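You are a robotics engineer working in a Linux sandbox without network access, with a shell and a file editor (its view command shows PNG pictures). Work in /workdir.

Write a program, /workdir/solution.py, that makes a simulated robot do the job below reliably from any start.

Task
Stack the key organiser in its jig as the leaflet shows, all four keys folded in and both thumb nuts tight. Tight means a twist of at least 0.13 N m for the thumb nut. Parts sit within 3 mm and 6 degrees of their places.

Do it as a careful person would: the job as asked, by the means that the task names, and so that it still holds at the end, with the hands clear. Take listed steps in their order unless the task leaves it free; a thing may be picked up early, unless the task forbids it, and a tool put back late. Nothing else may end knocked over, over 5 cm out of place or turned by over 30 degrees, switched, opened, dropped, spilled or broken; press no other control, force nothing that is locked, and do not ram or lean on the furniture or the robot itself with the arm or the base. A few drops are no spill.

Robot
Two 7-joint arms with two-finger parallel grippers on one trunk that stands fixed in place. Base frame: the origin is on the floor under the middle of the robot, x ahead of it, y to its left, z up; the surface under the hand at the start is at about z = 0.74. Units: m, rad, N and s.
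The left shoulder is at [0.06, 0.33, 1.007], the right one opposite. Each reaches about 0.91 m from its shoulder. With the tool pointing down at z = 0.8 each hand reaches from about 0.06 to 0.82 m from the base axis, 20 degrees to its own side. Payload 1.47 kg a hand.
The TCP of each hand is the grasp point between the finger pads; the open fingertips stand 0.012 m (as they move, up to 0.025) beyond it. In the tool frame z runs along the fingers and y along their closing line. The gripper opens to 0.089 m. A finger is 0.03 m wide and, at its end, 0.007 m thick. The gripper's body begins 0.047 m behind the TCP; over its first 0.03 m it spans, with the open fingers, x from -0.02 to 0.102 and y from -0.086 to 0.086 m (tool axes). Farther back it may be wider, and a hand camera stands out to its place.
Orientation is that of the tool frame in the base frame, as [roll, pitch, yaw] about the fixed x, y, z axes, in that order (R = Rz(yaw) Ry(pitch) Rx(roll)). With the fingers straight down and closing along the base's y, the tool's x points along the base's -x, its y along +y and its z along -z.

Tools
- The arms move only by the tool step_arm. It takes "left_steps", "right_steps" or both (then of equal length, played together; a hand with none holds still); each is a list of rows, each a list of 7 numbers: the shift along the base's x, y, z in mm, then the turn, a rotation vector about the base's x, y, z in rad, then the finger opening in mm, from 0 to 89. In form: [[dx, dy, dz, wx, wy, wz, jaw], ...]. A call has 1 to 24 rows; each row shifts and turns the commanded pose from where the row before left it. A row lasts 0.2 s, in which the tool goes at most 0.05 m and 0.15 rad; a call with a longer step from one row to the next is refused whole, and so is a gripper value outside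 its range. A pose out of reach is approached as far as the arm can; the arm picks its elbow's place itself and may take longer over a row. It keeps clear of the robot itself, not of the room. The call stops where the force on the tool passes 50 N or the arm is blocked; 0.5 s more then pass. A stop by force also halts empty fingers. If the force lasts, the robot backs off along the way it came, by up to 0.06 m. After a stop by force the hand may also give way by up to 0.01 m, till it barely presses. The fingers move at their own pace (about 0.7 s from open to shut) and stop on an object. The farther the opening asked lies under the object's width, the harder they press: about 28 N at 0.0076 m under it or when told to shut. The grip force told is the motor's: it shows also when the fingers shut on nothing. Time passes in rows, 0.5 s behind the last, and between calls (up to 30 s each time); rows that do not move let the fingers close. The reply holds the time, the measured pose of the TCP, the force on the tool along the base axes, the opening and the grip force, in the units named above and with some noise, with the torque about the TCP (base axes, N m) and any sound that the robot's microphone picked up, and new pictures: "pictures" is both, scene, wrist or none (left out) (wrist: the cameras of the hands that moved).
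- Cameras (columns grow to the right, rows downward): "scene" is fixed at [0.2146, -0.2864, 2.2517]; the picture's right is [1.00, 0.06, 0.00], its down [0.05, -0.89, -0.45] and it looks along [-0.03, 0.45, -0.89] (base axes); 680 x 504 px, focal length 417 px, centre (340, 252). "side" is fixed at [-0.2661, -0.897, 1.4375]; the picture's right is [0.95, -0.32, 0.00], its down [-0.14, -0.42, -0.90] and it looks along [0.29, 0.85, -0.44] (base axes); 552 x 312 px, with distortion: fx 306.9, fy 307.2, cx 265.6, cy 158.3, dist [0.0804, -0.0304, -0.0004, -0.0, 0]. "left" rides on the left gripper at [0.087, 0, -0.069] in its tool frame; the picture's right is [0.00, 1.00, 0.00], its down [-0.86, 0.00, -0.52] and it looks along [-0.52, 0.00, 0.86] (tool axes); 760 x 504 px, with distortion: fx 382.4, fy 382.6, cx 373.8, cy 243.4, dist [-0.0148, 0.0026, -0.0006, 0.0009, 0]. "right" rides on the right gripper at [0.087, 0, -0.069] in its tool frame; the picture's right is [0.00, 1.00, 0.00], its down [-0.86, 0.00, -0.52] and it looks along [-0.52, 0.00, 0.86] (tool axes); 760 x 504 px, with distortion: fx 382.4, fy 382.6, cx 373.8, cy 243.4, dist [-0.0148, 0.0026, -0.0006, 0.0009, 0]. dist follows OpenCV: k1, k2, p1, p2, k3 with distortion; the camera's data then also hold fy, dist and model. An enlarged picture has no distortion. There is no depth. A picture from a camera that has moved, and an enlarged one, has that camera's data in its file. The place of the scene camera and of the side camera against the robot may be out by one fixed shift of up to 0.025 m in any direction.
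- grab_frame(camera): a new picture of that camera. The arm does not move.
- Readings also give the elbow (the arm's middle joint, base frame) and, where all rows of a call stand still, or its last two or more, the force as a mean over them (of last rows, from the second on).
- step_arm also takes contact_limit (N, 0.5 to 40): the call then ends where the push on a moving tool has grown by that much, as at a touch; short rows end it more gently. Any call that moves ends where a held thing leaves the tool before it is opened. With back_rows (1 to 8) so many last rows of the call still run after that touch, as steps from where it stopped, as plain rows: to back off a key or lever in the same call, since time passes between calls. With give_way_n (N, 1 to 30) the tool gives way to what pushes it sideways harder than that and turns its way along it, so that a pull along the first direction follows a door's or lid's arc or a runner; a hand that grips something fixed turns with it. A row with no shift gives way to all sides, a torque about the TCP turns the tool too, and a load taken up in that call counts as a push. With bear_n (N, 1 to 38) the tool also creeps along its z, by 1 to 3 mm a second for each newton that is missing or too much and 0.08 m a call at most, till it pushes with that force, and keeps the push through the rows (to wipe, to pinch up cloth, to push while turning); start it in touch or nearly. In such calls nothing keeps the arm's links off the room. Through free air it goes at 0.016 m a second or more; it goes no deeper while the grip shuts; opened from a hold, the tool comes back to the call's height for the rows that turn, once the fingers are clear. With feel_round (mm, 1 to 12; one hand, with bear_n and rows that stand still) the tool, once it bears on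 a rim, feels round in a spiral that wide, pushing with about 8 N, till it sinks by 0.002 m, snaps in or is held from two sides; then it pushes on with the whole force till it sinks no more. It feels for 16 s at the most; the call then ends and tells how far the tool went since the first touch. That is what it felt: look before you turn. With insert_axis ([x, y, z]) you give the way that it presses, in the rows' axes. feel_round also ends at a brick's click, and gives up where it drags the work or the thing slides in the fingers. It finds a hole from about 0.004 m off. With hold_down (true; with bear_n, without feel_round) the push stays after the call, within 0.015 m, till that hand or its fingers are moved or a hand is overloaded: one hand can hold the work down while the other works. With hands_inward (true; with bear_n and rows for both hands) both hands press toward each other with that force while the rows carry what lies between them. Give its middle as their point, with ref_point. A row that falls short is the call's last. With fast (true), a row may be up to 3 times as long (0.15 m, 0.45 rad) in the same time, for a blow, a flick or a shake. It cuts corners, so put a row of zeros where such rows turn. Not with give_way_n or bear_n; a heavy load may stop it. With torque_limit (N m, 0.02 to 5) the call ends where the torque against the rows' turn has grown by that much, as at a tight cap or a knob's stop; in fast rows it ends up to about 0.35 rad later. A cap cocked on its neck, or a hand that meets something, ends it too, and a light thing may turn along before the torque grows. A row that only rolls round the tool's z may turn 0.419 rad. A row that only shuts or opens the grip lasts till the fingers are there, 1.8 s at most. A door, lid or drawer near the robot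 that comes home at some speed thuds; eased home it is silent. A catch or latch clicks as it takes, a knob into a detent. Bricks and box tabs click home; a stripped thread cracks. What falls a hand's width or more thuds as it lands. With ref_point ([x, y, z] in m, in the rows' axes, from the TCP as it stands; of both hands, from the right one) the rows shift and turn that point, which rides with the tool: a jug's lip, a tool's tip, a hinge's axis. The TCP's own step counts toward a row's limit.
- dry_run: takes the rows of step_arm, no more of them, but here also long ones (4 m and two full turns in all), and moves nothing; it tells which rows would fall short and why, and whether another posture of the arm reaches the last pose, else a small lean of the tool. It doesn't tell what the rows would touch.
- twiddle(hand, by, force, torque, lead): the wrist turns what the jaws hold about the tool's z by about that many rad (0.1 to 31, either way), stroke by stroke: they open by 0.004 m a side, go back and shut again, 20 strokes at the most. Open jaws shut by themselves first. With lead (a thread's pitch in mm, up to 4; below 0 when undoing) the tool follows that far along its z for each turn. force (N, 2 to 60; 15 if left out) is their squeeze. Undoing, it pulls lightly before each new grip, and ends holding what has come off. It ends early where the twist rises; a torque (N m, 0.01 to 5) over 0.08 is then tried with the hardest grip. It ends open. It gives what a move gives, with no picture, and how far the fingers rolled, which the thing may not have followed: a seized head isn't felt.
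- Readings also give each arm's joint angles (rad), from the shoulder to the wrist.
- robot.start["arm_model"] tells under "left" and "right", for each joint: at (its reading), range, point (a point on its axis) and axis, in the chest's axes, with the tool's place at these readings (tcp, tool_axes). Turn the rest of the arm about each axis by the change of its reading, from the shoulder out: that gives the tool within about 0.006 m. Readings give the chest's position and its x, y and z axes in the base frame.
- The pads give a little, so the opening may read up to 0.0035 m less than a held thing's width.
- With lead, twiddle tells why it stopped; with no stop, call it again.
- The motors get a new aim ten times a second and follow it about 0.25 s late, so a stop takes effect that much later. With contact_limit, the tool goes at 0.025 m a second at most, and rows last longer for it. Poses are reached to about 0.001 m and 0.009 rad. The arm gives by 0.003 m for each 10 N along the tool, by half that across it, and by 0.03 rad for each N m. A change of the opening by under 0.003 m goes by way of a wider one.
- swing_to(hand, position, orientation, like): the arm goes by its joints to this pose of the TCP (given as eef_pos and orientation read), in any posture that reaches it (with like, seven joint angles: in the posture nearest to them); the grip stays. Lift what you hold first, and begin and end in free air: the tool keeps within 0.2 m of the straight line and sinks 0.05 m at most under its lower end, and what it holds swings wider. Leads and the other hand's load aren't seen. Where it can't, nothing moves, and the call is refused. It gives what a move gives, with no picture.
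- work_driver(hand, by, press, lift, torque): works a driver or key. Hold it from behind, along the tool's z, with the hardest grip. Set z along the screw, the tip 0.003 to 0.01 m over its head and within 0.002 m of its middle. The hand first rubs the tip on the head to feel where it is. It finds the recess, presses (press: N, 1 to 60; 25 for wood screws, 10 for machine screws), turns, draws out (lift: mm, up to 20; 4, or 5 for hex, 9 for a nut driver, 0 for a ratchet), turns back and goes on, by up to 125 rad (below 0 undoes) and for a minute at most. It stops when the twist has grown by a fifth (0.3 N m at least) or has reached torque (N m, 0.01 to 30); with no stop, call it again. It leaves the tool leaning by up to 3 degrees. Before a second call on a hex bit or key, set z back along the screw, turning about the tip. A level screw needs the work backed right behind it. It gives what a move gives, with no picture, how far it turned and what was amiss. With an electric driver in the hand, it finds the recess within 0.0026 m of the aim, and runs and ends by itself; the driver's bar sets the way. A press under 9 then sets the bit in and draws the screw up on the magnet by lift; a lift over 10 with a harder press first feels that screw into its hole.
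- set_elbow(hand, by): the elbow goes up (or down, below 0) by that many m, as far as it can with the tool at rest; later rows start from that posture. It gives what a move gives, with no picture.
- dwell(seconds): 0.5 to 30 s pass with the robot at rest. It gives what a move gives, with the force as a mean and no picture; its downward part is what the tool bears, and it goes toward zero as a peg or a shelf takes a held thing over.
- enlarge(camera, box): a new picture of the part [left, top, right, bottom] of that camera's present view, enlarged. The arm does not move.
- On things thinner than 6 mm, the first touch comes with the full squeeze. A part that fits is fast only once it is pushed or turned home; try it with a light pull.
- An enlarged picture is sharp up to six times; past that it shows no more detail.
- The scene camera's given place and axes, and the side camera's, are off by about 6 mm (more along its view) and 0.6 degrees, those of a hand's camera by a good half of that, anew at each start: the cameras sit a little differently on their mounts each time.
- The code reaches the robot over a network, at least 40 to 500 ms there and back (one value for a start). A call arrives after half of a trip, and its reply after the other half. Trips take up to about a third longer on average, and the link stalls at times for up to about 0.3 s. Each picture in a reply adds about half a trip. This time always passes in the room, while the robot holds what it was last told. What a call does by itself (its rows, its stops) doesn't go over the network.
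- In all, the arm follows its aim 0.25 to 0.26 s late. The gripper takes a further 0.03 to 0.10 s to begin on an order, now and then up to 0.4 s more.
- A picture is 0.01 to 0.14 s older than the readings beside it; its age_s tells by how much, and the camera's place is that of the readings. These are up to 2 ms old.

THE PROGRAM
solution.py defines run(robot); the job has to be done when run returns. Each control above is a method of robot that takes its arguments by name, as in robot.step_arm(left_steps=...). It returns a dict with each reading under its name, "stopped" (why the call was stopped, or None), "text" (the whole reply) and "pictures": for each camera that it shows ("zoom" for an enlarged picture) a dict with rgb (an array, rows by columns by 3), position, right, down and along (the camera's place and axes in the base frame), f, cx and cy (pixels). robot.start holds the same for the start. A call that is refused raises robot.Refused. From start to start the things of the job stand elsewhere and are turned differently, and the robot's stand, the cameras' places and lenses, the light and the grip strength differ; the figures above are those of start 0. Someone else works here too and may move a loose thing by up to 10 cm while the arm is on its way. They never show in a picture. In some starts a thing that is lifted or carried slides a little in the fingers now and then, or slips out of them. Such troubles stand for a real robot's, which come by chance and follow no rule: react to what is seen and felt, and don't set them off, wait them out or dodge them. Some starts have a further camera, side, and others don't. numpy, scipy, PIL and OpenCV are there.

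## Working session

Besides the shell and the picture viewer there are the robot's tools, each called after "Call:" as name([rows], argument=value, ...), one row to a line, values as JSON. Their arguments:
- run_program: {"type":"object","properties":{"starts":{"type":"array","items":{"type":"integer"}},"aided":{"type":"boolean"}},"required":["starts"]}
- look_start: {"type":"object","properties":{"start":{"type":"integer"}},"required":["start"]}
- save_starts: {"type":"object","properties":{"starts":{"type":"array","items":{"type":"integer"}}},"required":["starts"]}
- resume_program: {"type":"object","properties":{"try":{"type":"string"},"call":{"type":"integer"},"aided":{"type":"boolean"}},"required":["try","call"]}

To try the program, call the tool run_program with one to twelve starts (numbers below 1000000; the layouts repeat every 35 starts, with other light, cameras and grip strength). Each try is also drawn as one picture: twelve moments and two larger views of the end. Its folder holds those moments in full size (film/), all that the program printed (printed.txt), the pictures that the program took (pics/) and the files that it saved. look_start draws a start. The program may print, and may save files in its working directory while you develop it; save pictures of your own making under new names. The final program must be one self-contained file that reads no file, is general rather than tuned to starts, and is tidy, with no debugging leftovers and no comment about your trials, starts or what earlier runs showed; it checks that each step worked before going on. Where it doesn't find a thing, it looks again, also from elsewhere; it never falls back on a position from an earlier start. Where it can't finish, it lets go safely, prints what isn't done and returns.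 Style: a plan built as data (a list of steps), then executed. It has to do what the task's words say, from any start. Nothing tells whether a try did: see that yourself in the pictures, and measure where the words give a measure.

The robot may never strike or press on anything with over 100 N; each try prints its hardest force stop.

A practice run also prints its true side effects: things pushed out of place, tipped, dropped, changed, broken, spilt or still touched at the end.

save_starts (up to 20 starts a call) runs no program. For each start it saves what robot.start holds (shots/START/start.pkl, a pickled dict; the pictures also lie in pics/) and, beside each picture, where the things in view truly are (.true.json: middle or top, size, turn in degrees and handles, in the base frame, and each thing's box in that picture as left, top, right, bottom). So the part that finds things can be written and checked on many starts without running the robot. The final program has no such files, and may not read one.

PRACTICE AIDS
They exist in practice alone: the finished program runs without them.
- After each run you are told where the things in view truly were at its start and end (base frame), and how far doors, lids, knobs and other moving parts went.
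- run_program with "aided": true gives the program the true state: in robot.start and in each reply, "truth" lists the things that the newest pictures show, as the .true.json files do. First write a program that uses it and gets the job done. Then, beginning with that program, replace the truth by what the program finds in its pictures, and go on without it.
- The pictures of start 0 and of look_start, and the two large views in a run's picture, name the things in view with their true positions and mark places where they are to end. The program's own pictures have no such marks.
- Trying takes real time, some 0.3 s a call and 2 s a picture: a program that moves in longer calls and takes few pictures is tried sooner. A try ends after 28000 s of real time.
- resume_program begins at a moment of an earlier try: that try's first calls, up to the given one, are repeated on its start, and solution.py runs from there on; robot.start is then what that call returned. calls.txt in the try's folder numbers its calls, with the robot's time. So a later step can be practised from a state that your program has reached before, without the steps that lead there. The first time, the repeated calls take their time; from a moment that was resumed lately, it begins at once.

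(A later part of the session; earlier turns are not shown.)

Call:
run_program(starts=[147,149,150,151,155,157,158,159], aided=true)

```text
start 147: the program ran to its end; ended at 896 s after 252 calls; force stops 0; side effects: none; picture: runs/028_start147/film.png
truly, at the start (base frame, m): red key middle [0.601, 0.138, 0.758], turned -72.0 degrees; blue key middle [0.688, 0.167, 0.758], turned -72.0 degrees; yellow key middle [0.557, 0.124, 0.758], turned -72.0 degrees; green key middle [0.644, 0.153, 0.758], turned -72.0 degrees; white spacer middle [0.686, -0.198, 0.757], turned -91.0 degrees; white spacer middle [0.685, -0.258, 0.757], turned -91.0 degrees; orange top bar middle [0.741, -0.229, 0.758], turned -91.0 degrees; thumb nut middle [0.537, -0.07, 0.745], turned 31.0 degrees; thumb nut middle [0.706, -0.132, 0.745], turned 49.0 degrees; ribbed beech board middle [0.622, 0.145, 0.748], turned -72.0 degrees; bottom bar middle [0.68, -0.035, 0.768], turned -90.0 degrees; ribbed beech board middle [0.675, -0.228, 0.748], turned -91.0 degrees; camera middle [0.605, -0.455, 0.781], turned -90.0 degrees
truly, at the end (base frame, m): red key middle [0.683, -0.007, 0.768], turned -94.0 degrees; blue key middle [0.688, 0.167, 0.758], turned -72.0 degrees; yellow key middle [0.557, 0.124, 0.758], turned -72.0 degrees; green key middle [0.644, 0.153, 0.758], turned -72.0 degrees; white spacer middle [0.686, -0.198, 0.757], turned -91.0 degrees; white spacer middle [0.685, -0.258, 0.757], turned -91.0 degrees; orange top bar middle [0.741, -0.229, 0.758], turned -91.0 degrees; thumb nut middle [0.537, -0.07, 0.745], turned 31.0 degrees; thumb nut middle [0.706, -0.132, 0.745], turned 49.0 degrees; camera middle [0.605, -0.455, 0.781], turned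 -90.0 degrees; recorder middle [0.625, -0.765, 0.767], turned -90.0 degrees; blue plug middle [0.72, -0.552, 0.746], turned 0.0 degrees; white plug middle [0.755, -0.527, 0.746], turned 0.0 degrees; yellow plug middle [0.79, -0.507, 0.746], turned 0.0 degrees; microphone middle [0.77, -0.385, 0.82], turned -90.0 degrees; red plug middle [0.825, -0.495, 0.746], turned 0.0 degrees
-132  745]t0
While trying to put the red key on the left post: no red key is seen where a hand can take it.
  592 unwind l twist 0.62 err 0.1
  599 unwind r twist 0.42 err 0.4
  605 find_parts [680.  -35.1 740. ] h90 s0 | spa[ 686 -198  756] spa[ 685 -258  756] thu[537 -70 740] blu[683 182 756] yel[552 139 756] gre[640 167 756] thu[ 706 -132  740] top[ 742 -229  756]
  TRUE key[683  -7 768]t90 nut[537 -70 745]t0 nut[ 706 -132  745]t0
While trying to put the red key on the left post: no red key is seen where a hand can take it.
  659 unwind l twist 0.53 err 0.4
  670 find_parts [680.  -35.1 740. ] h90 s0 | spa[ 686 -198  756] spa[ 685 -258  756] thu[537 -70 740] blu[683 182 756] top[ 742 -229  756] thu[ 706 -132  740] yel[552 139 756] gre[640 167 756] red[ 827 -492  748]
  TRUE key[683  -7 768]t90 nut[537 -70 745]t0 nut[ 706 -132  745]t0
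While trying to put the red key on the left post: no red key is seen where a hand can take it.
  722 unwind l twist 0.44 err 0.4
  733 find_parts [680.  -35.1 740. ] h90 s0 | thu[537 -70 740] spa[ 686 -198  756] spa[ 685 -258  756] yel[552 139 756] top[ 742 -229  756] blu[683 182 756] thu[ 706 -132  740] gre[640 167 756] red[ 829 -491  740]
  TRUE key[683  -7 768]t90 nut[537 -70 745]t0 nut[ 706 -132  745]t0
While trying to put the red key on the left post: no red key is seen where a hand can take it.
  792 unwind r twist 0.43 err 0.0
  799 find_parts [680.  -35.1 740. ] h90 s0 | spa[ 686 -198  756] thu[537 -70 740] spa[ 685 -258  756] thu[ 706 -132  740] top[ 742 -229  756] blu[683 182 756] yel[552 139 756] gre[640 167 756] red[ 829 -491  740]
  TRUE key[683  -7 768]t90 nut[537 -70 745]t0 nut[ 706 -132  745]t0
While trying to put the red key on the left post: no red key is seen where a hand can take it.
  861 find_parts [680.  -35.1 740. ] h90 s0 | spa[ 686 -198  756] spa[ 685 -258  756] thu[537 -70 740] blu[683 182 756] top[ 742 -229  756] yel[552 139 756] gre[640 167 756] thu[ 706 -132  740] red[ 826 -492  748]
  TRUE key[683  -7 768]t90 nut[537 -70 745]t0 nut[ 706 -132  745]t0
While trying to put the red key on the left post: no red key is seen where a hand can take it.
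Not done: put the red key on the left post; put the blue key on the right post; put a spacer on the left post; put a spacer on the right post; fold the lower keys in; put the yellow key on the left post; put the green key on the right post; fold the upper keys in; put the top bar on both posts; run a nut down the left post; run a nut down the right post.

start 149: the program ran to its end; ended at 1728 s after 616 calls; force stops 0; side effects: none; picture: runs/028_start149/film.png
truly, at the start (base frame, m): red key middle [0.609, 0.265, 0.758], turned -90.0 degrees; blue key middle [0.701, 0.265, 0.758], turned -90.0 degrees; yellow key middle [0.563, 0.265, 0.758], turned -90.0 degrees; green key middle [0.655, 0.265, 0.758], turned -90.0 degrees; white spacer middle [0.678, -0.085, 0.757], turned -90.0 degrees; white spacer middle [0.679, -0.145, 0.757], turned -90.0 degrees; orange top bar middle [0.735, -0.114, 0.758], turned -90.0 degrees; thumb nut middle [0.562, 0.026, 0.745], turned -162.0 degrees; thumb nut middle [0.726, 0.1, 0.745], turned 75.0 degrees; ribbed beech board middle [0.632, 0.265, 0.748], turned -90.0 degrees; ribbed beech board middle [0.669, -0.115, 0.748], turned -90.0 degrees; camera middle [0.605, -0.355, 0.781], turned -90.0 degrees; bottom bar middle [0.68, 0.065, 0.768], turned -90.0 degrees; microphone middle [0.77, -0.285, 0.82], turned -90.0 degrees
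truly, at the end (base frame, m): red key middle [0.68, 0.093, 0.761], turned -90.0 degrees; blue key middle [0.681, 0.036, 0.761], turned 89.0 degrees; yellow key middle [0.679, 0.094, 0.769], turned -93.0 degrees; green key middle [0.679, 0.035, 0.769], turned 95.0 degrees; white spacer middle [0.68, 0.109, 0.765], turned -74.0 degrees; white spacer middle [0.68, 0.019, 0.765], turned 16.0 degrees; orange top bar middle [0.68, 0.064, 0.773], turned -90.0 degrees; thumb nut middle [0.68, 0.11, 0.785], turned -152.0 degrees; thumb nut middle [0.68, 0.02, 0.785], turned -38.0 degrees; recorder middle [0.625, -0.665, 0.767], turned -90.0 degrees; camera middle [0.605, -0.355, 0.781], turned -90.0 degrees; ribbed beech board middle [0.632, 0.265, 0.748], turned -90.0 degrees
 0.   2.4] h180 s18
  1339 jog -0.3
  1339 insert True [-0.3 -0.5 -0.3] F[-1.0, 1.8, 4.1]
  1344 on_post [-0.4 -0.4  0. ] h-0 s0
  1362 pick l thumb nut c0.0 direct slant0 held[0.1 0.  1.3] gap17.9 roll181 tw0.4
  1366 see_held [0.1 0.  1.3] h-180 s0
  1370 insert True [-0.1 -0.1  4.6] F[0.5, -0.7, 0.8]
  1374 on_post [-0.4  0.4  3. ] h-0 s10
  FAKE screw [-0.  -0.   9.7] 0
  1390 pick l thumb nut c0.2 direct slant4 held[-0.1  0.   1.7] gap17.3 roll199 tw0.3
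  TEST DROP thumb nut at [-45.4   0.9  51.3]
While trying to run a nut down the right post: test drop.
  1402 unwind l twist 0.44 err 0.4
  1413 unwind l twist 0.80 err 0.3
  1424 find_parts [680.  65. 740.] h90 s0 | LY[700  41 755]
  TRUE spa[680  20 765]t180 nut[697  40 765]t90
  1444 approach c125.5 [699.4  40.2 755. ] h-175 s9
  1466 unwind r twist 0.46 err 0.3
  1479 unwind l twist 0.77 err 0.1
  1486 unwind r twist 0.05 err 0.2
  1490 find_parts [680.  65. 740.] h90 s0 | thu[704  40 756]
  TRUE spa[680  20 765]t180 nut[704  40 762]t180
  1490 drag r thumb nut from [699.4  40.2 755. ] h-175 s9
  1512 unwind r twist 0.40 err 0.4
  1522 approach c4.5 [703.3  40.5 756. ] h90 s0
  1531 pick l thumb nut c4.5 direct slant0 held[-8.6  0.   1.8] gap16.3 roll204 tw0.1
  1534 see_held [-8.9  0.   1.7] h-180 s0
  1539 insert True [-0.6  0.   5.1] F[-0.4, 0.4, -0.4]
  1543 on_post [ 0.  -0.5  0. ] h-0 s0
  FAKE screw [-0.  -0.   4.7] 180
The thumb nut is not yet fast on its seat.
  1554 approach c27.7 [680.5  20.7 775.3] h90 s0
  1561 pick l thumb nut c27.7 VIA slant21 held[1.2 0.  3.1] gap17.7 roll86 tw0.2
  1577 unwind l twist 0.39 err 0.3
  1588 unwind l twist 0.78 err 0.3
  1597 find_parts [680.  65. 740.] h90 s0 | thu[594  67 740]
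  TRUE spa[680  20 765]t180 nut[594  68 748]t90
  1597 set_down [599.6  62.8 740. ] h149 s0
  1624 approach c21.7 [594.8  69.3 740. ] h150 s0
  1637 pick r thumb nut c21.7 VIA slant12 held[0.6 0.  4.9] gap16.6 roll247 tw0.2
  1666 unwind l twist 0.69 err 0.3
  1674 unwind r twist 0.45 err 0.2
  1679 unwind r twist 0.13 err 0.2
  1680 find_parts [680.  65. 740.] h90 s0 | thu[592  22 740]
  TRUE spa[680  20 765]t180 nut[592  22 745]t0
  1680 set_down [601.3  27.9 740. ] h-150 s0
  1709 pick r thumb nut c0.2 direct slant4 held[-0.7  0.   1.6] gap16.7 roll184 tw0.1
  1713 see_held [-0.9  0.   1.6] h180 s4
  1716 insert True [ 0.  -0.6  4.5] F[0.0, 0.3, 0.5]
  1720 on_post [-0.4 -0.4  3. ] h-0 s10
  FAKE screw [-0.  -0.   9.7] 0
The key organiser is stacked and both nuts are tight.

start 150: the program ran to its end; ended at 1703 s after 605 calls; force stops 0; side effects: none; picture: runs/028_start150/film.png
truly, at the start (base frame, m): red key middle [0.635, 0.185, 0.758], turned -68.0 degrees; blue key middle [0.72, 0.22, 0.758], turned -68.0 degrees; yellow key middle [0.593, 0.167, 0.758], turned -68.0 degrees; green key middle [0.678, 0.202, 0.758], turned -68.0 degrees; white spacer middle [0.693, -0.171, 0.757], turned -86.0 degrees; white spacer middle [0.697, -0.231, 0.757], turned -86.0 degrees; orange top bar middle [0.751, -0.197, 0.758], turned -86.0 degrees; thumb nut middle [0.739, -0.07, 0.745], turned -79.0 degrees; thumb nut middle [0.539, -0.224, 0.745], turned -67.0 degrees; ribbed beech board middle [0.657, 0.193, 0.748], turned -68.0 degrees; bottom bar middle [0.68, 0.015, 0.768], turned -90.0 degrees; camera middle [0.605, -0.405, 0.781], turned -90.0 degrees
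truly, at the end (base frame, m): red key middle [0.68, 0.044, 0.761], turned -90.0 degrees; blue key middle [0.68, -0.014, 0.761], turned 91.0 degrees; yellow key middle [0.68, 0.044, 0.769], turned -87.0 degrees; green key middle [0.679, -0.015, 0.769], turned 89.0 degrees; white spacer middle [0.679, -0.03, 0.765], turned -147.0 degrees; white spacer middle [0.679, 0.059, 0.765], turned 17.0 degrees; orange top bar middle [0.679, 0.015, 0.773], turned -90.0 degrees; thumb nut middle [0.68, -0.03, 0.785], turned -83.0 degrees; thumb nut middle [0.68, 0.06, 0.785], turned -46.0 degrees; camera middle [0.605, -0.405, 0.781], turned -90.0 degrees; recorder middle [0.625, -0.715, 0.767], turned -90.0 degrees; blue plug middle [0.72, -0.502, 0.746], turned 0.0 degrees; white plug middle [0.755, -0.477, 0.746], turned 0.0 degrees; yellow plug middle [0.79, -0.457, 0.746], turned 0.0 degrees; microphone middle [0.77, -0.335, 0.82], turned -90.0 degrees
where a hand can take it.
  1246 unwind l twist 0.46 err 0.4
  1256 find_parts [680.1  15.  740. ] h90 s0 | thu[739 -70 740] top[ 751 -197  756] thu[ 540 -224  740] gre[676  32 769]
  TRUE key[680  45 768]t11 key[688  42 771]t11 spa[681 -29 765]t180 nut[739 -70 745]t0 nut[ 539 -224  745]t0
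  1293 YAW yel86
  1295 pick r green key c0.8 direct slant4 held[3.8 0.  1.6] gap21.9 roll170 tw0.2
  1299 see_held [5.  0.  0.6] h1 s2
  1309 feel 7.4
  1309 insert True [ 2.1 -0.1  1.6] F[-0.1, 0.4, 0.0]
  1312 YAW gre90
  1313 on_post [ 0.4 -0.   0. ] h-0 s0
  swung yellow key 1.8 agree 0.68
  swung green key -0.2 agree 0.77
  1344 pick r top bar c0.7 direct slant4 held[ 1.   0.  -4.3] gap21.9 roll97 tw0.2
  TEST DROP top bar at [-71.8 -24.6  50.7]
While trying to put the top bar on both posts: test drop.
  1381 unwind r twist 0.12 err 0.3
  1387 find_parts [680.1  15.  740. ] h90 s0 | thu[ 540 -224  740] top[728 -48 746] thu[738 -69 740]
  TRUE spa[681 -29 765]t180 bar[728 -49 748]t148 nut[740 -70 745]t0 nut[ 539 -224  745]t0
  1420 approach c117.1 [729.4 -48.3 746.3] h-104 s21
  1445 unwind r twist 0.50 err 0.0
  1477 find_parts [680.1  15.  740. ] h90 s0 | thu[ 540 -224  740] thu[743 -69 740] top[739 -25 740]
  TRUE spa[681 -29 765]t180 bar[739 -25 742]t180 nut[743 -70 745]t0 nut[ 539 -224  745]t0
  1477 drag r top bar from [729.4 -48.3 746.3] h-104 s21
  1517 approach c111.1 [739.1 -25.3 740. ] h-111 s0
  1568 find_parts [680.1  15.  740. ] h90 s0 | thu[743 -69 740] thu[ 540 -224  740] top[747   1 740]
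  TRUE spa[681 -29 765]t180 bar[746   1 742]t180 nut[743 -70 745]t0 nut[ 539 -224  745]t0
  1568 drag r top bar from [739.1 -25.3 740. ] h-111 s0
  1599 approach c5.1 [746.4   0.8 740. ] h-111 s0
  1606 pick r top bar c5.1 direct slant15 held[-9.2  0.   2.1] gap21.9 roll137 tw0.2
  1610 see_held [-9.   0.   2.1] h-180 s15
  1615 jog -0.3
  1615 insert True [ 0.7 -0.4 -0.3] F[0.0, 1.0, 0.5]
  1619 on_post [ 0.8 -0.4  0. ] h-0 s0
  1640 pick r thumb nut c0.6 direct slant4 held[-0.9  0.   1.6] gap17.5 roll182 tw0.1
  1648 see_held [-1.   0.   1.6] h180 s4
  1653 insert True [0.2 0.2 4.4] F[1.2, -0.5, -0.2]
  1657 on_post [-0.4 -0.4  4. ] h-0 s7
  FAKE screw [-0.1  0.   9.7] 0
  1679 pick r thumb nut c0.6 direct slant4 held[0.7 0.  1.6] gap16.7 roll181 tw0.1
  1683 see_held [0.5 0.  1.6] h180 s4
  1692 insert True [-0.2  0.6  4.6] F[-0.5, -0.3, 0.9]
  1696 on_post [0.  0.4 5. ] h-0 s0
  FAKE screw [-0.1  0.   9.7] 0
The key organiser is stacked and both nuts are tight.

start 151: the program ran to its end; ended at 1037 s after 318 calls; force stops 0; side effects: none; picture: runs/028_start151/film.png
truly, at the start (base frame, m): red key middle [0.645, 0.156, 0.758], turned -84.0 degrees; blue key middle [0.737, 0.165, 0.758], turned -84.0 degrees; yellow key middle [0.599, 0.152, 0.758], turned -84.0 degrees; green key middle [0.691, 0.161, 0.758], turned -84.0 degrees; white spacer middle [0.608, -0.171, 0.757], turned -84.0 degrees; white spacer middle [0.615, -0.23, 0.757], turned -84.0 degrees; orange top bar middle [0.667, -0.194, 0.758], turned -84.0 degrees; thumb nut middle [0.565, -0.344, 0.745], turned 48.0 degrees; thumb nut middle [0.569, -0.073, 0.745], turned -108.0 degrees; ribbed beech board middle [0.602, -0.202, 0.748], turned -84.0 degrees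; ribbed beech board middle [0.668, 0.158, 0.748], turned -84.0 degrees; bottom bar middle [0.68, -0.035, 0.768], turned -90.0 degrees; camera middle [0.605, -0.455, 0.781], turned -90.0 degrees
truly, at the end (base frame, m): red key middle [0.681, -0.006, 0.761], turned -89.0 degrees; blue key middle [0.68, -0.065, 0.761], turned 90.0 degrees; yellow key middle [0.599, 0.152, 0.758], turned -84.0 degrees; green key middle [0.691, 0.161, 0.758], turned -84.0 degrees; white spacer middle [0.508, -0.033, 0.749], turned -9.0 degrees; white spacer middle [0.68, 0.009, 0.765], turned -66.0 degrees; orange top bar middle [0.667, -0.194, 0.758], turned -84.0 degrees; thumb nut middle [0.565, -0.344, 0.745], turned 48.0 degrees; thumb nut middle [0.569, -0.073, 0.745], turned -108.0 degrees; camera middle [0.605, -0.456, 0.781], turned -89.0 degrees; recorder middle [0.625, -0.765, 0.767], turned -90.0 degrees; blue plug middle [0.72, -0.552, 0.746], turned 0.0 degrees; white plug middle [0.755, -0.527, 0.746], turned 0.0 degrees; yellow plug middle [0.79, -0.507, 0.746], turned 0.0 degrees; microphone middle [0.77, -0.385, 0.82], turned -90.0 degrees; red plug middle [0.825, -0.495, 0.746], turned 0.0 degrees
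ing to put a spacer on the right post: the spacer is not where it was seen.
  638 unwind l twist 0.55 err 0.2
  649 unwind r twist 0.47 err 0.3
  653 find_parts [680.  -35.1 740. ] h90 s0 | thu[569 -72 740] yel[598 168 756] top[ 667 -194  756] gre[690 177 756] thu[ 565 -344  740] spa[471  89 740]
  TRUE spa[508 -33 749]t90 nut[ 565 -344  745]t0 nut[569 -73 745]t0
While trying to put a spacer on the right post: the spacer is not where it was seen.
  721 find_parts [680.  -35.1 740. ] h90 s0 | thu[569 -72 740] top[ 667 -194  756] yel[598 168 756] gre[690 177 756] thu[ 565 -344  740] spa[ 585 -407  748]
  TRUE spa[508 -33 749]t90 nut[ 565 -344  745]t0 nut[569 -73 745]t0
While trying to put a spacer on the right post: the spacer is not where it was seen.
  793 unwind r twist 0.26 err 0.4
  797 find_parts [680.  -35.1 740. ] h90 s0 | thu[569 -72 740] yel[598 168 756] gre[690 177 756] thu[ 565 -344  740] top[ 667 -194  756] spa[ 473 -355  740]
  TRUE nut[ 565 -344  745]t0 nut[569 -73 745]t0 spa[508 -33 749]t90
While trying to put a spacer on the right post: the spacer is not where it was seen.
  848 unwind l twist 0.54 err 0.3
  860 unwind r twist 0.45 err 0.2
  864 find_parts [680.  -35.1 740. ] h90 s0 | thu[569 -72 740] yel[598 168 756] top[ 667 -194  756] gre[690 177 756] LY[679 -51 756] spa[743 276 740]
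  TRUE spa[508 -33 749]t90 nut[ 565 -344  745]t0 nut[569 -73 745]t0
While trying to put a spacer on the right post: the spacer is not where it was seen.
  920 unwind l twist 0.46 err 0.2
  928 find_parts [680.  -35.1 740. ] h90 s0 | thu[569 -72 740] yel[598 168 756] top[ 667 -194  756] gre[690 177 756] thu[ 565 -344  740] spa[ 584 -406  748]
  TRUE spa[508 -33 749]t90 nut[ 565 -344  745]t0 nut[569 -73 745]t0
While trying to put a spacer on the right post: stopped in row 4 (right hand): the force on the tool changed by as much as was asked; the commanded pose now lies on the row's line, as far along as the tool got.
  1003 find_parts [680.  -35.1 740. ] h90 s0 | thu[569 -72 740] yel[598 168 756] thu[ 565 -344  740] gre[690 177 756] top[ 667 -194  756]
  TRUE spa[508 -33 749]t90 nut[ 565 -344  745]t0 nut[569 -73 745]t0
While trying to put a spacer on the right post: no spacer is seen where a hand can take it.
Not done: put a spacer on the right post; fold the lower keys in; put the yellow key on the left post; put the green key on the right post; fold the upper keys in; put the top bar on both posts; run a nut down the left post; run a nut down the right post.

start 155: the program ran to its end; ended at 1130 s after 466 calls; force stops 0; side effects: none; picture: runs/028_start155/film.png
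truly, at the start (base frame, m): red key middle [0.641, 0.341, 0.758], turned -91.0 degrees; blue key middle [0.733, 0.34, 0.758], turned -91.0 degrees; yellow key middle [0.595, 0.342, 0.758], turned -91.0 degrees; green key middle [0.687, 0.341, 0.758], turned -91.0 degrees; white spacer middle [0.615, 0.032, 0.757], turned -86.0 degrees; white spacer middle [0.619, -0.027, 0.757], turned -86.0 degrees; orange top bar middle [0.673, 0.006, 0.758], turned -86.0 degrees; thumb nut middle [0.554, 0.215, 0.745], turned -28.0 degrees; thumb nut middle [0.617, 0.154, 0.745], turned 125.0 degrees; ribbed beech board middle [0.607, 0.002, 0.748], turned -86.0 degrees; camera middle [0.605, -0.255, 0.781], turned -90.0 degrees; ribbed beech board middle [0.664, 0.341, 0.748], turned -91.0 degrees; bottom bar middle [0.68, 0.165, 0.768], turned -90.0 degrees; microphone middle [0.77, -0.185, 0.82], turned -90.0 degrees
truly, at the end (base frame, m): red key middle [0.68, 0.194, 0.761], turned -90.0 degrees; blue key middle [0.68, 0.136, 0.761], turned 90.0 degrees; yellow key middle [0.681, 0.194, 0.769], turned -89.0 degrees; green key middle [0.68, 0.136, 0.769], turned 90.0 degrees; white spacer middle [0.68, 0.119, 0.765], turned -75.0 degrees; white spacer middle [0.68, 0.21, 0.765], turned -66.0 degrees; orange top bar middle [0.681, 0.165, 0.773], turned -90.0 degrees; thumb nut middle [0.68, 0.12, 0.785], turned -33.0 degrees; thumb nut middle [0.68, 0.21, 0.785], turned 135.0 degrees; recorder middle [0.625, -0.565, 0.767], turned -90.0 degrees; ribbed beech board middle [0.666, 0.341, 0.748], turned -91.0 degrees; camera middle [0.605, -0.255, 0.781], turned -90.0 degrees; blue plug middle [0.72, -0.352, 0.746], turned 0.0 degrees; battery pack middle [0.61, -0.875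, 0.771], turned -90.0 degrees
22 tw0.0
  TEST DROP top bar at [-57.9   2.6  50.2]
While trying to put the top bar on both posts: test drop.
  644 unwind l twist 0.41 err 0.3
  649 unwind l twist 0.54 err 0.1
  657 unwind l twist 1.12 err 0.4
  667 find_parts [680.1 165.  740. ] h90 s0 | thu[554 215 740] thu[617 154 740] top[649  79 750]
  TRUE bar[648  79 756]t30 nut[554 215 745]t0 nut[617 154 745]t0
  701 unwind r twist 0.43 err 0.2
  710 approach c114.6 [648.8  79.9 750.5] h131 s18
  727 unwind l twist 0.09 err 0.1
  747 find_parts [680.1 165.  740. ] h90 s0 | thu[617 154 740] thu[554 215 740] top[644  79 749]
  TRUE bar[642  78 754]t22 nut[554 215 745]t0 nut[617 154 745]t0
  747 drag l top bar from [648.8  79.9 750.5] h131 s18
  793 approach c108.2 [642.7  78.4 752.1] h140 s18
  818 unwind l twist 0.45 err 0.3
  830 find_parts [680.1 165.  740. ] h90 s0 | thu[554 215 740] thu[617 154 740] top[628  86 748]
  TRUE bar[628  86 748]t7 nut[554 215 745]t0 nut[617 154 745]t0
  830 drag l top bar from [642.7  78.4 752.1] h140 s18
  870 approach c5.7 [628.1  86.4 745.1] h142 s5
While trying to put the top bar on both posts: the top bar is not in the fingers.
  897 unwind l twist 0.43 err 0.4
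  908 find_parts [680.1 165.  740. ] h90 s0 | thu[554 215 740] thu[617 154 740] top[627  81 748]
  TRUE bar[626  81 748]t7 nut[554 215 745]t0 nut[617 154 745]t0
  945 approach c6.6 [626.6  81.1 745.3] h125 s5
  955 pick l top bar c6.6 direct slant9 held[9.1 0.  0.7] gap22.1 roll148 tw0.1
  959 see_held [9.5 0.  0.7] h-180 s4
  969 jog -0.3
  969 insert True [-0.3 -1.  -0.3] F[-1.7, -0.7, 5.0]
  974 on_post [-0.4 -0.4  0. ] h0 s0
  992 pick l thumb nut c0.0 direct slant0 held[0.1 0.  0.7] gap17.9 roll178 tw0.1
  996 see_held [0.1 0.  0.7] h-180 s0
  1000 insert True [-0.2 -0.   4.4] F[0.1, 0.2, -0.2]
  1004 on_post [-0.4  0.   3. ] h0 s10
  FAKE screw [-0.1 -0.   9.7] 0
  1025 pick l thumb nut c0.0 direct slant0 held[-0.3  0.   1.5] gap16.9 roll183 tw0.1
  TEST DROP thumb nut at [ 2.1 61.4 33.7]
While trying to run a nut down the right post: test drop.
  1048 unwind l twist 0.53 err 0.0
  1060 find_parts [680.1 165.  740. ] h90 s0 | thu[601 179 740]
  TRUE nut[602 179 745]t0
  1106 pick l thumb nut c0.0 direct slant0 held[1.1 0.  0.8] gap17.4 roll176 tw0.1
  1110 see_held [1.  0.  0.8] h-180 s0
  1117 insert True [-0.5 -0.6  4.4] F[-0.7, 0.8, 0.9]
  1121 on_post [-0.4 -0.4  3. ] h0 s10
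  FAKE screw [-0.2 -0.   9.7] 0
  1129 unwind l twist 0.47 err 0.0
The key organiser is stacked and both nuts are tight.

start 157: the program ran to its end; ended at 1228 s after 495 calls; force stops 0; side effects: none; picture: runs/028_start157/film.png
truly, at the start (base frame, m): red key middle [0.609, 0.337, 0.758], turned -89.0 degrees; blue key middle [0.701, 0.339, 0.758], turned -89.0 degrees; yellow key middle [0.563, 0.337, 0.758], turned -89.0 degrees; green key middle [0.655, 0.338, 0.758], turned -89.0 degrees; white spacer middle [0.665, -0.073, 0.757], turned -90.0 degrees; white spacer middle [0.665, -0.133, 0.757], turned -90.0 degrees; orange top bar middle [0.721, -0.103, 0.758], turned -90.0 degrees; thumb nut middle [0.527, 0.132, 0.745], turned -127.0 degrees; thumb nut middle [0.727, 0.022, 0.745], turned 155.0 degrees; ribbed beech board middle [0.655, -0.103, 0.748], turned -90.0 degrees; camera middle [0.605, -0.305, 0.781], turned -90.0 degrees; ribbed beech board middle [0.632, 0.338, 0.748], turned -89.0 degrees; bottom bar middle [0.68, 0.115, 0.768], turned -90.0 degrees; microphone middle [0.77, -0.235, 0.82], turned -90.0 degrees
truly, at the end (base frame, m): red key middle [0.679, 0.145, 0.761], turned -92.0 degrees; blue key middle [0.68, 0.087, 0.761], turned 90.0 degrees; yellow key middle [0.679, 0.145, 0.769], turned -91.0 degrees; green key middle [0.679, 0.086, 0.769], turned 91.0 degrees; white spacer middle [0.68, 0.161, 0.765], turned -67.0 degrees; white spacer middle [0.68, 0.071, 0.765], turned 17.0 degrees; orange top bar middle [0.68, 0.116, 0.773], turned 90.0 degrees; thumb nut middle [0.68, 0.16, 0.785], turned -122.0 degrees; thumb nut middle [0.68, 0.07, 0.785], turned 154.0 degrees; recorder middle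 [0.625, -0.615, 0.767], turned -90.0 degrees; camera middle [0.605, -0.305, 0.781], turned -90.0 degrees; ribbed beech board middle [0.632, 0.338, 0.748], turned -89.0 degrees
   0.8] gap22.1 roll125 tw0.2
  712 see_held [-1.3  0.   0.8] h-0 s0
  722 insert True [ 0.7 -0.2 -0.4] F[0.7, -1.1, 4.0]
  727 on_post [ 0.4 -0.   0. ] h0 s0
  748 pick l green key c0.3 direct slant0 held[ 0.7  0.  -0.4] gap22.0 roll268 tw0.6
  757 see_held [ 0.9  0.  -0.4] h180 s0
  TEST DROP at hover green key
While trying to put the green key on the right post: test drop.
  773 unwind l twist 0.53 err 0.3
  781 unwind l twist 0.27 err 0.2
  789 unwind l twist 0.79 err 0.3
  804 find_parts [680.1 115.  740. ] h90 s0 | thu[527 132 740] thu[727  22 740] top[ 721 -103  756] gre[681  70 767]
  TRUE key[680  86 761]t180 nut[527 132 745]t0 nut[727  22 745]t0
  swung yellow key -0.8 agree 0.67
  swung green key 0.2 agree 0.77
  866 unwind l twist 0.69 err 0.5
  885 approach c5.1 [ 720.8 -103.5  756. ] h90 s0
  894 pick r top bar c5.1 direct slant12 held[-3.5  0.  -3.6] gap21.9 roll109 tw0.0
  906 see_held [-3.4  0.  -3.7] h0 s12
  928 jog 1.5
  928 insert True [-1.3 -0.3  1.5] F[0.4, -0.1, 1.5]
  935 on_post [-0.8 -0.4  0. ] h0 s0
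  944 unwind r twist 0.45 err 0.3
  969 pick l thumb nut c0.0 direct slant0 held[0.7 0.  0.7] gap16.9 roll183 tw0.2
While trying to run a nut down the left post: stopped in row 9 (left hand): the held thing left the tool; the commanded pose is now the measured one.
  983 unwind l twist 0.07 err 0.3
  998 unwind l twist 0.41 err 0.0
  1013 find_parts [680.1 115.  740. ] h90 s0 | thu[727  22 740] thu[540 134 740]
  TRUE key[680  86 761]t180 nut[541 135 745]t0 nut[727  22 745]t0
  1063 pick l thumb nut c0.0 direct slant0 held[-0.5  0.   0.7] gap17.0 roll182 tw0.0
While trying to run a nut down the left post: stopped in row 10 (left hand): the held thing left the tool; the commanded pose is now the measured one.
  1098 unwind l twist 0.45 err 0.0
  1112 find_parts [680.1 115.  740. ] h90 s0 | thu[727  22 740] thu[566 140 740]
  TRUE key[680  86 761]t180 nut[566 141 745]t0 nut[727  22 745]t0
  1162 pick l thumb nut c0.0 direct slant0 held[0.7 0.  0.4] gap16.9 roll181 tw0.0
  1167 see_held [0.8 0.  0.4] h-180 s0
  1171 insert True [0.5 0.4 4.6] F[0.1, 0.0, 0.6]
  1175 on_post [ 0.4 -0.   3. ] h0 s10
  FAKE screw [ 0.1 -0.   9.7] 0
  1200 pick l thumb nut c0.7 direct slant4 held[0.3 0.  1.6] gap17.8 roll185 tw0.0
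  1206 see_held [0.2 0.  1.6] h180 s4
  1212 YAW red92
  1212 insert True [0.2 0.  4.6] F[0.5, -2.5, 0.2]
  1219 on_post [ 0.4 -0.4  4. ] h0 s10
  FAKE screw [-0.2 -0.   9.7] 0
The key organiser is stacked and both nuts are tight.

start 158: the program ran to its end; ended at 1589 s after 612 calls; force stops 0; side effects: none; picture: runs/028_start158/film.png
truly, at the start (base frame, m): red key middle [0.655, 0.193, 0.758], turned -97.0 degrees; blue key middle [0.747, 0.182, 0.758], turned -97.0 degrees; yellow key middle [0.61, 0.199, 0.758], turned -97.0 degrees; green key middle [0.701, 0.188, 0.758], turned -97.0 degrees; white spacer middle [0.642, -0.136, 0.757], turned -72.0 degrees; white spacer middle [0.66, -0.193, 0.757], turned -72.0 degrees; orange top bar middle [0.704, -0.147, 0.758], turned -72.0 degrees; thumb nut middle [0.615, 0.068, 0.745], turned 119.0 degrees; thumb nut middle [0.607, 0.001, 0.745], turned 180.0 degrees; ribbed beech board middle [0.642, -0.168, 0.748], turned -72.0 degrees; ribbed beech board middle [0.678, 0.19, 0.748], turned -97.0 degrees; camera middle [0.605, -0.405, 0.781], turned -90.0 degrees; bottom bar middle [0.68, 0.015, 0.768], turned -90.0 degrees
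truly, at the end (base frame, m): red key middle [0.68, 0.045, 0.761], turned -89.0 degrees; blue key middle [0.679, -0.014, 0.761], turned 93.0 degrees; yellow key middle [0.68, 0.044, 0.769], turned -90.0 degrees; green key middle [0.679, -0.014, 0.769], turned 93.0 degrees; white spacer middle [0.679, 0.06, 0.765], turned -112.0 degrees; white spacer middle [0.68, -0.029, 0.765], turned -59.0 degrees; orange top bar middle [0.68, 0.015, 0.773], turned -90.0 degrees; thumb nut middle [0.68, 0.06, 0.785], turned 117.0 degrees; thumb nut middle [0.68, -0.03, 0.785], turned -10.0 degrees; camera middle [0.605, -0.405, 0.781], turned -90.0 degrees; recorder middle [0.625, -0.715, 0.767], turned -90.0 degrees; microphone middle [0.77, -0.335, 0.82], turned -90.0 degrees
e 0.78
  1176 pick r top bar c0.6 direct slant4 held[ 0.6  0.  -5.4] gap22.1 roll268 tw0.1
  1182 see_held [ 1.3  0.  -2.4] h180 s4
  1188 jog 0.1
  1188 insert True [0.3 0.2 0.1] F[0.2, -0.1, 0.8]
  1192 on_post [0.4 0.4 0. ] h0 s0
  1200 unwind r twist 0.43 err 0.2
  1220 pick l thumb nut c0.0 direct slant0 held[-0.3  0.   0.9] gap16.7 roll181 tw0.1
  TEST DROP thumb nut at [19.1 30.3 49.5]
While trying to run a nut down the left post: test drop.
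  1231 unwind l twist 0.48 err 0.2
  1243 unwind l twist 0.99 err 0.4
  1255 find_parts [679.9  15.1 740. ] h90 s0 | thu[615  68 740] thu[611  18 740]
  TRUE nut[615  68 745]t0 nut[611  18 745]t180
  1272 unwind r twist 0.45 err 0.3
  1293 pick l thumb nut c0.0 direct slant0 held[0.3 0.  0.6] gap18.2 roll179 tw0.3
  1298 see_held [0.3 0.  0.6] h180 s0
  1302 insert True [0.5 0.5 5.3] F[0.2, 0.5, 0.4]
  1307 on_post [0.2 0.2 0. ] h0 s0
  FAKE screw [ 0.1 -0.1  4.7] 180
The thumb nut is not yet fast on its seat.
  1318 approach c27.7 [680.   60.  775.3] h-90 s0
  1324 pick l thumb nut c27.7 VIA slant21 held[0.8 0.  2.2] gap17.5 roll264 tw0.1
While trying to run a nut down the left post: stopped in row 17 (left hand): the held thing left the tool; the commanded pose is now the measured one.
  1341 unwind l twist 0.34 err 0.2
  1362 find_parts [679.9  15.1 740. ] h90 s0 | thu[615  68 740] thu[597  48 740]
  TRUE nut[615  68 745]t0 nut[597  48 745]t0
  1408 pick l thumb nut c0.2 direct slant0 held[-0.2  0.   1.1] gap17.5 roll245 tw0.2
  1413 see_held [-0.2  0.   1.1] h180 s0
  1418 insert True [-0.7  0.1  4.4] F[0.8, -1.3, 0.1]
  1422 on_post [ 0.  -0.4  4. ] h0 s0
  FAKE screw [ 0.1 -0.1  9.7] 0
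  1442 pick l thumb nut c0.3 direct slant4 held[-0.   0.   1.5] gap18.1 roll178 tw0.3
While trying to run a nut down the right post: stopped in row 12 (left hand): the held thing left the tool; the commanded pose is now the measured one.
  1475 find_parts [679.9  15.1 740. ] h90 s0 | thu[626  19 740]
  TRUE nut[626  19 745]t0
  1511 pick r thumb nut c0.0 direct slant0 held[0.4 0.  0.6] gap16.9 roll192 tw0.2
  1515 see_held [0.5 0.  0.6] h180 s0
  TEST DROP at hover thumb nut
While trying to run a nut down the right post: test drop.
  1538 unwind l twist 0.09 err 0.2
  1547 unwind l twist 0.67 err 0.2
  1555 unwind r twist 0.04 err 0.1
  1561 find_parts [679.9  15.1 740. ] h90 s0 | thu[679 -30 781]
  TRUE 
  FAKE screw [ 0.1 -0.1  9.7] 0
  1589 unwind r twist 0.43 err 0.2
The key organiser is stacked and both nuts are tight.

start 159: the program ran to its end; ended at 843 s after 232 calls; force stops 0; side effects: none; picture: runs/028_start159/film.png
truly, at the start (base frame, m): red key middle [0.604, 0.171, 0.758], turned -86.0 degrees; blue key middle [0.695, 0.177, 0.758], turned -86.0 degrees; yellow key middle [0.558, 0.168, 0.758], turned -86.0 degrees; green key middle [0.65, 0.174, 0.758], turned -86.0 degrees; white spacer middle [0.629, -0.183, 0.757], turned -86.0 degrees; white spacer middle [0.633, -0.243, 0.757], turned -86.0 degrees; orange top bar middle [0.687, -0.209, 0.758], turned -86.0 degrees; thumb nut middle [0.596, -0.054, 0.745], turned -34.0 degrees; thumb nut middle [0.734, -0.113, 0.745], turned 1.0 degrees; ribbed beech board middle [0.621, -0.213, 0.748], turned -86.0 degrees; ribbed beech board middle [0.627, 0.172, 0.748], turned -86.0 degrees; camera middle [0.605, -0.455, 0.781], turned -90.0 degrees; bottom bar middle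 [0.68, -0.035, 0.768], turned -90.0 degrees
truly, at the end (base frame, m): red key middle [0.596, 0.002, 0.749], turned -90.0 degrees; blue key middle [0.695, 0.177, 0.758], turned -86.0 degrees; yellow key middle [0.558, 0.168, 0.758], turned -86.0 degrees; green key middle [0.65, 0.174, 0.758], turned -86.0 degrees; white spacer middle [0.629, -0.183, 0.757], turned -86.0 degrees; white spacer middle [0.633, -0.243, 0.757], turned -86.0 degrees; orange top bar middle [0.687, -0.209, 0.758], turned -86.0 degrees; thumb nut middle [0.596, -0.054, 0.745], turned -34.0 degrees; thumb nut middle [0.734, -0.113, 0.745], turned 1.0 degrees; camera middle [0.605, -0.455, 0.781], turned -90.0 degrees; recorder middle [0.625, -0.765, 0.767], turned -90.0 degrees; blue plug middle [0.72, -0.552, 0.746], turned 0.0 degrees; microphone middle [0.77, -0.385, 0.82], turned -90.0 degrees
3 756] red[ 825 -492  748]
  TRUE key[596   2 749]t90 nut[596 -54 745]t0 nut[ 734 -113  745]t0
While trying to put the red key on the left post: no red key is seen where a hand can take it.
  544 find_parts [680.1 -35.1 740. ] h90 s0 | spa[ 629 -183  756] spa[ 633 -242  756] thu[596 -54 740] thu[ 734 -113  740] blu[694 193 756] top[ 687 -209  756] yel[557 183 756] gre[648 190 756] red[ 825 -492  748]
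  TRUE key[596   2 749]t90 nut[596 -54 745]t0 nut[ 734 -113  745]t0
While trying to put the red key on the left post: no red key is seen where a hand can take it.
  591 unwind l twist 0.45 err 0.3
  611 find_parts [680.1 -35.1 740. ] h90 s0 | spa[ 629 -183  756] spa[ 633 -242  756] thu[596 -54 740] thu[ 734 -113  740] top[ 687 -209  756] blu[694 193 756] yel[557 183 756] gre[648 190 756] red[ 825 -492  748]
  TRUE key[596   2 749]t90 nut[596 -54 745]t0 nut[ 734 -113  745]t0
While trying to put the red key on the left post: no red key is seen where a hand can take it.
  675 find_parts [680.1 -35.1 740. ] h90 s0 | spa[ 633 -242  756] spa[ 629 -183  756] thu[596 -54 740] thu[ 734 -113  740] top[ 687 -209  756] blu[694 193 756] gre[648 190 756] yel[557 183 756] red[ 825 -492  748]
  TRUE key[596   2 749]t90 nut[596 -54 745]t0 nut[ 734 -113  745]t0
While trying to put the red key on the left post: no red key is seen where a hand can take it.
  740 find_parts [680.1 -35.1 740. ] h90 s0 | spa[ 629 -183  756] spa[ 633 -242  756] thu[596 -54 740] thu[ 734 -113  740] blu[694 193 756] top[ 687 -209  756] yel[557 183 756] gre[648 190 756] red[ 825 -492  748]
  TRUE key[596   2 749]t90 nut[596 -54 745]t0 nut[ 734 -113  745]t0
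While trying to put the red key on the left post: no red key is seen where a hand can take it.
  786 unwind l twist 0.48 err 0.5
  806 find_parts [680.1 -35.1 740. ] h90 s0 | spa[ 629 -183  756] spa[ 633 -242  756] thu[596 -54 740] thu[ 734 -113  740] top[ 687 -209  756] blu[694 193 756] yel[557 183 756] gre[648 190 756] red[ 825 -492  748]
  TRUE key[596   2 749]t90 nut[596 -54 745]t0 nut[ 734 -113  745]t0
While trying to put the red key on the left post: no red key is seen where a hand can take it.
Not done: put the red key on the left post; put the blue key on the right post; put a spacer on the left post; put a spacer on the right post; fold the lower keys in; put the yellow key on the left post; put the green key on the right post; fold the upper keys in; put the top bar on both posts; run a nut down the left post; run a nut down the right post.
```

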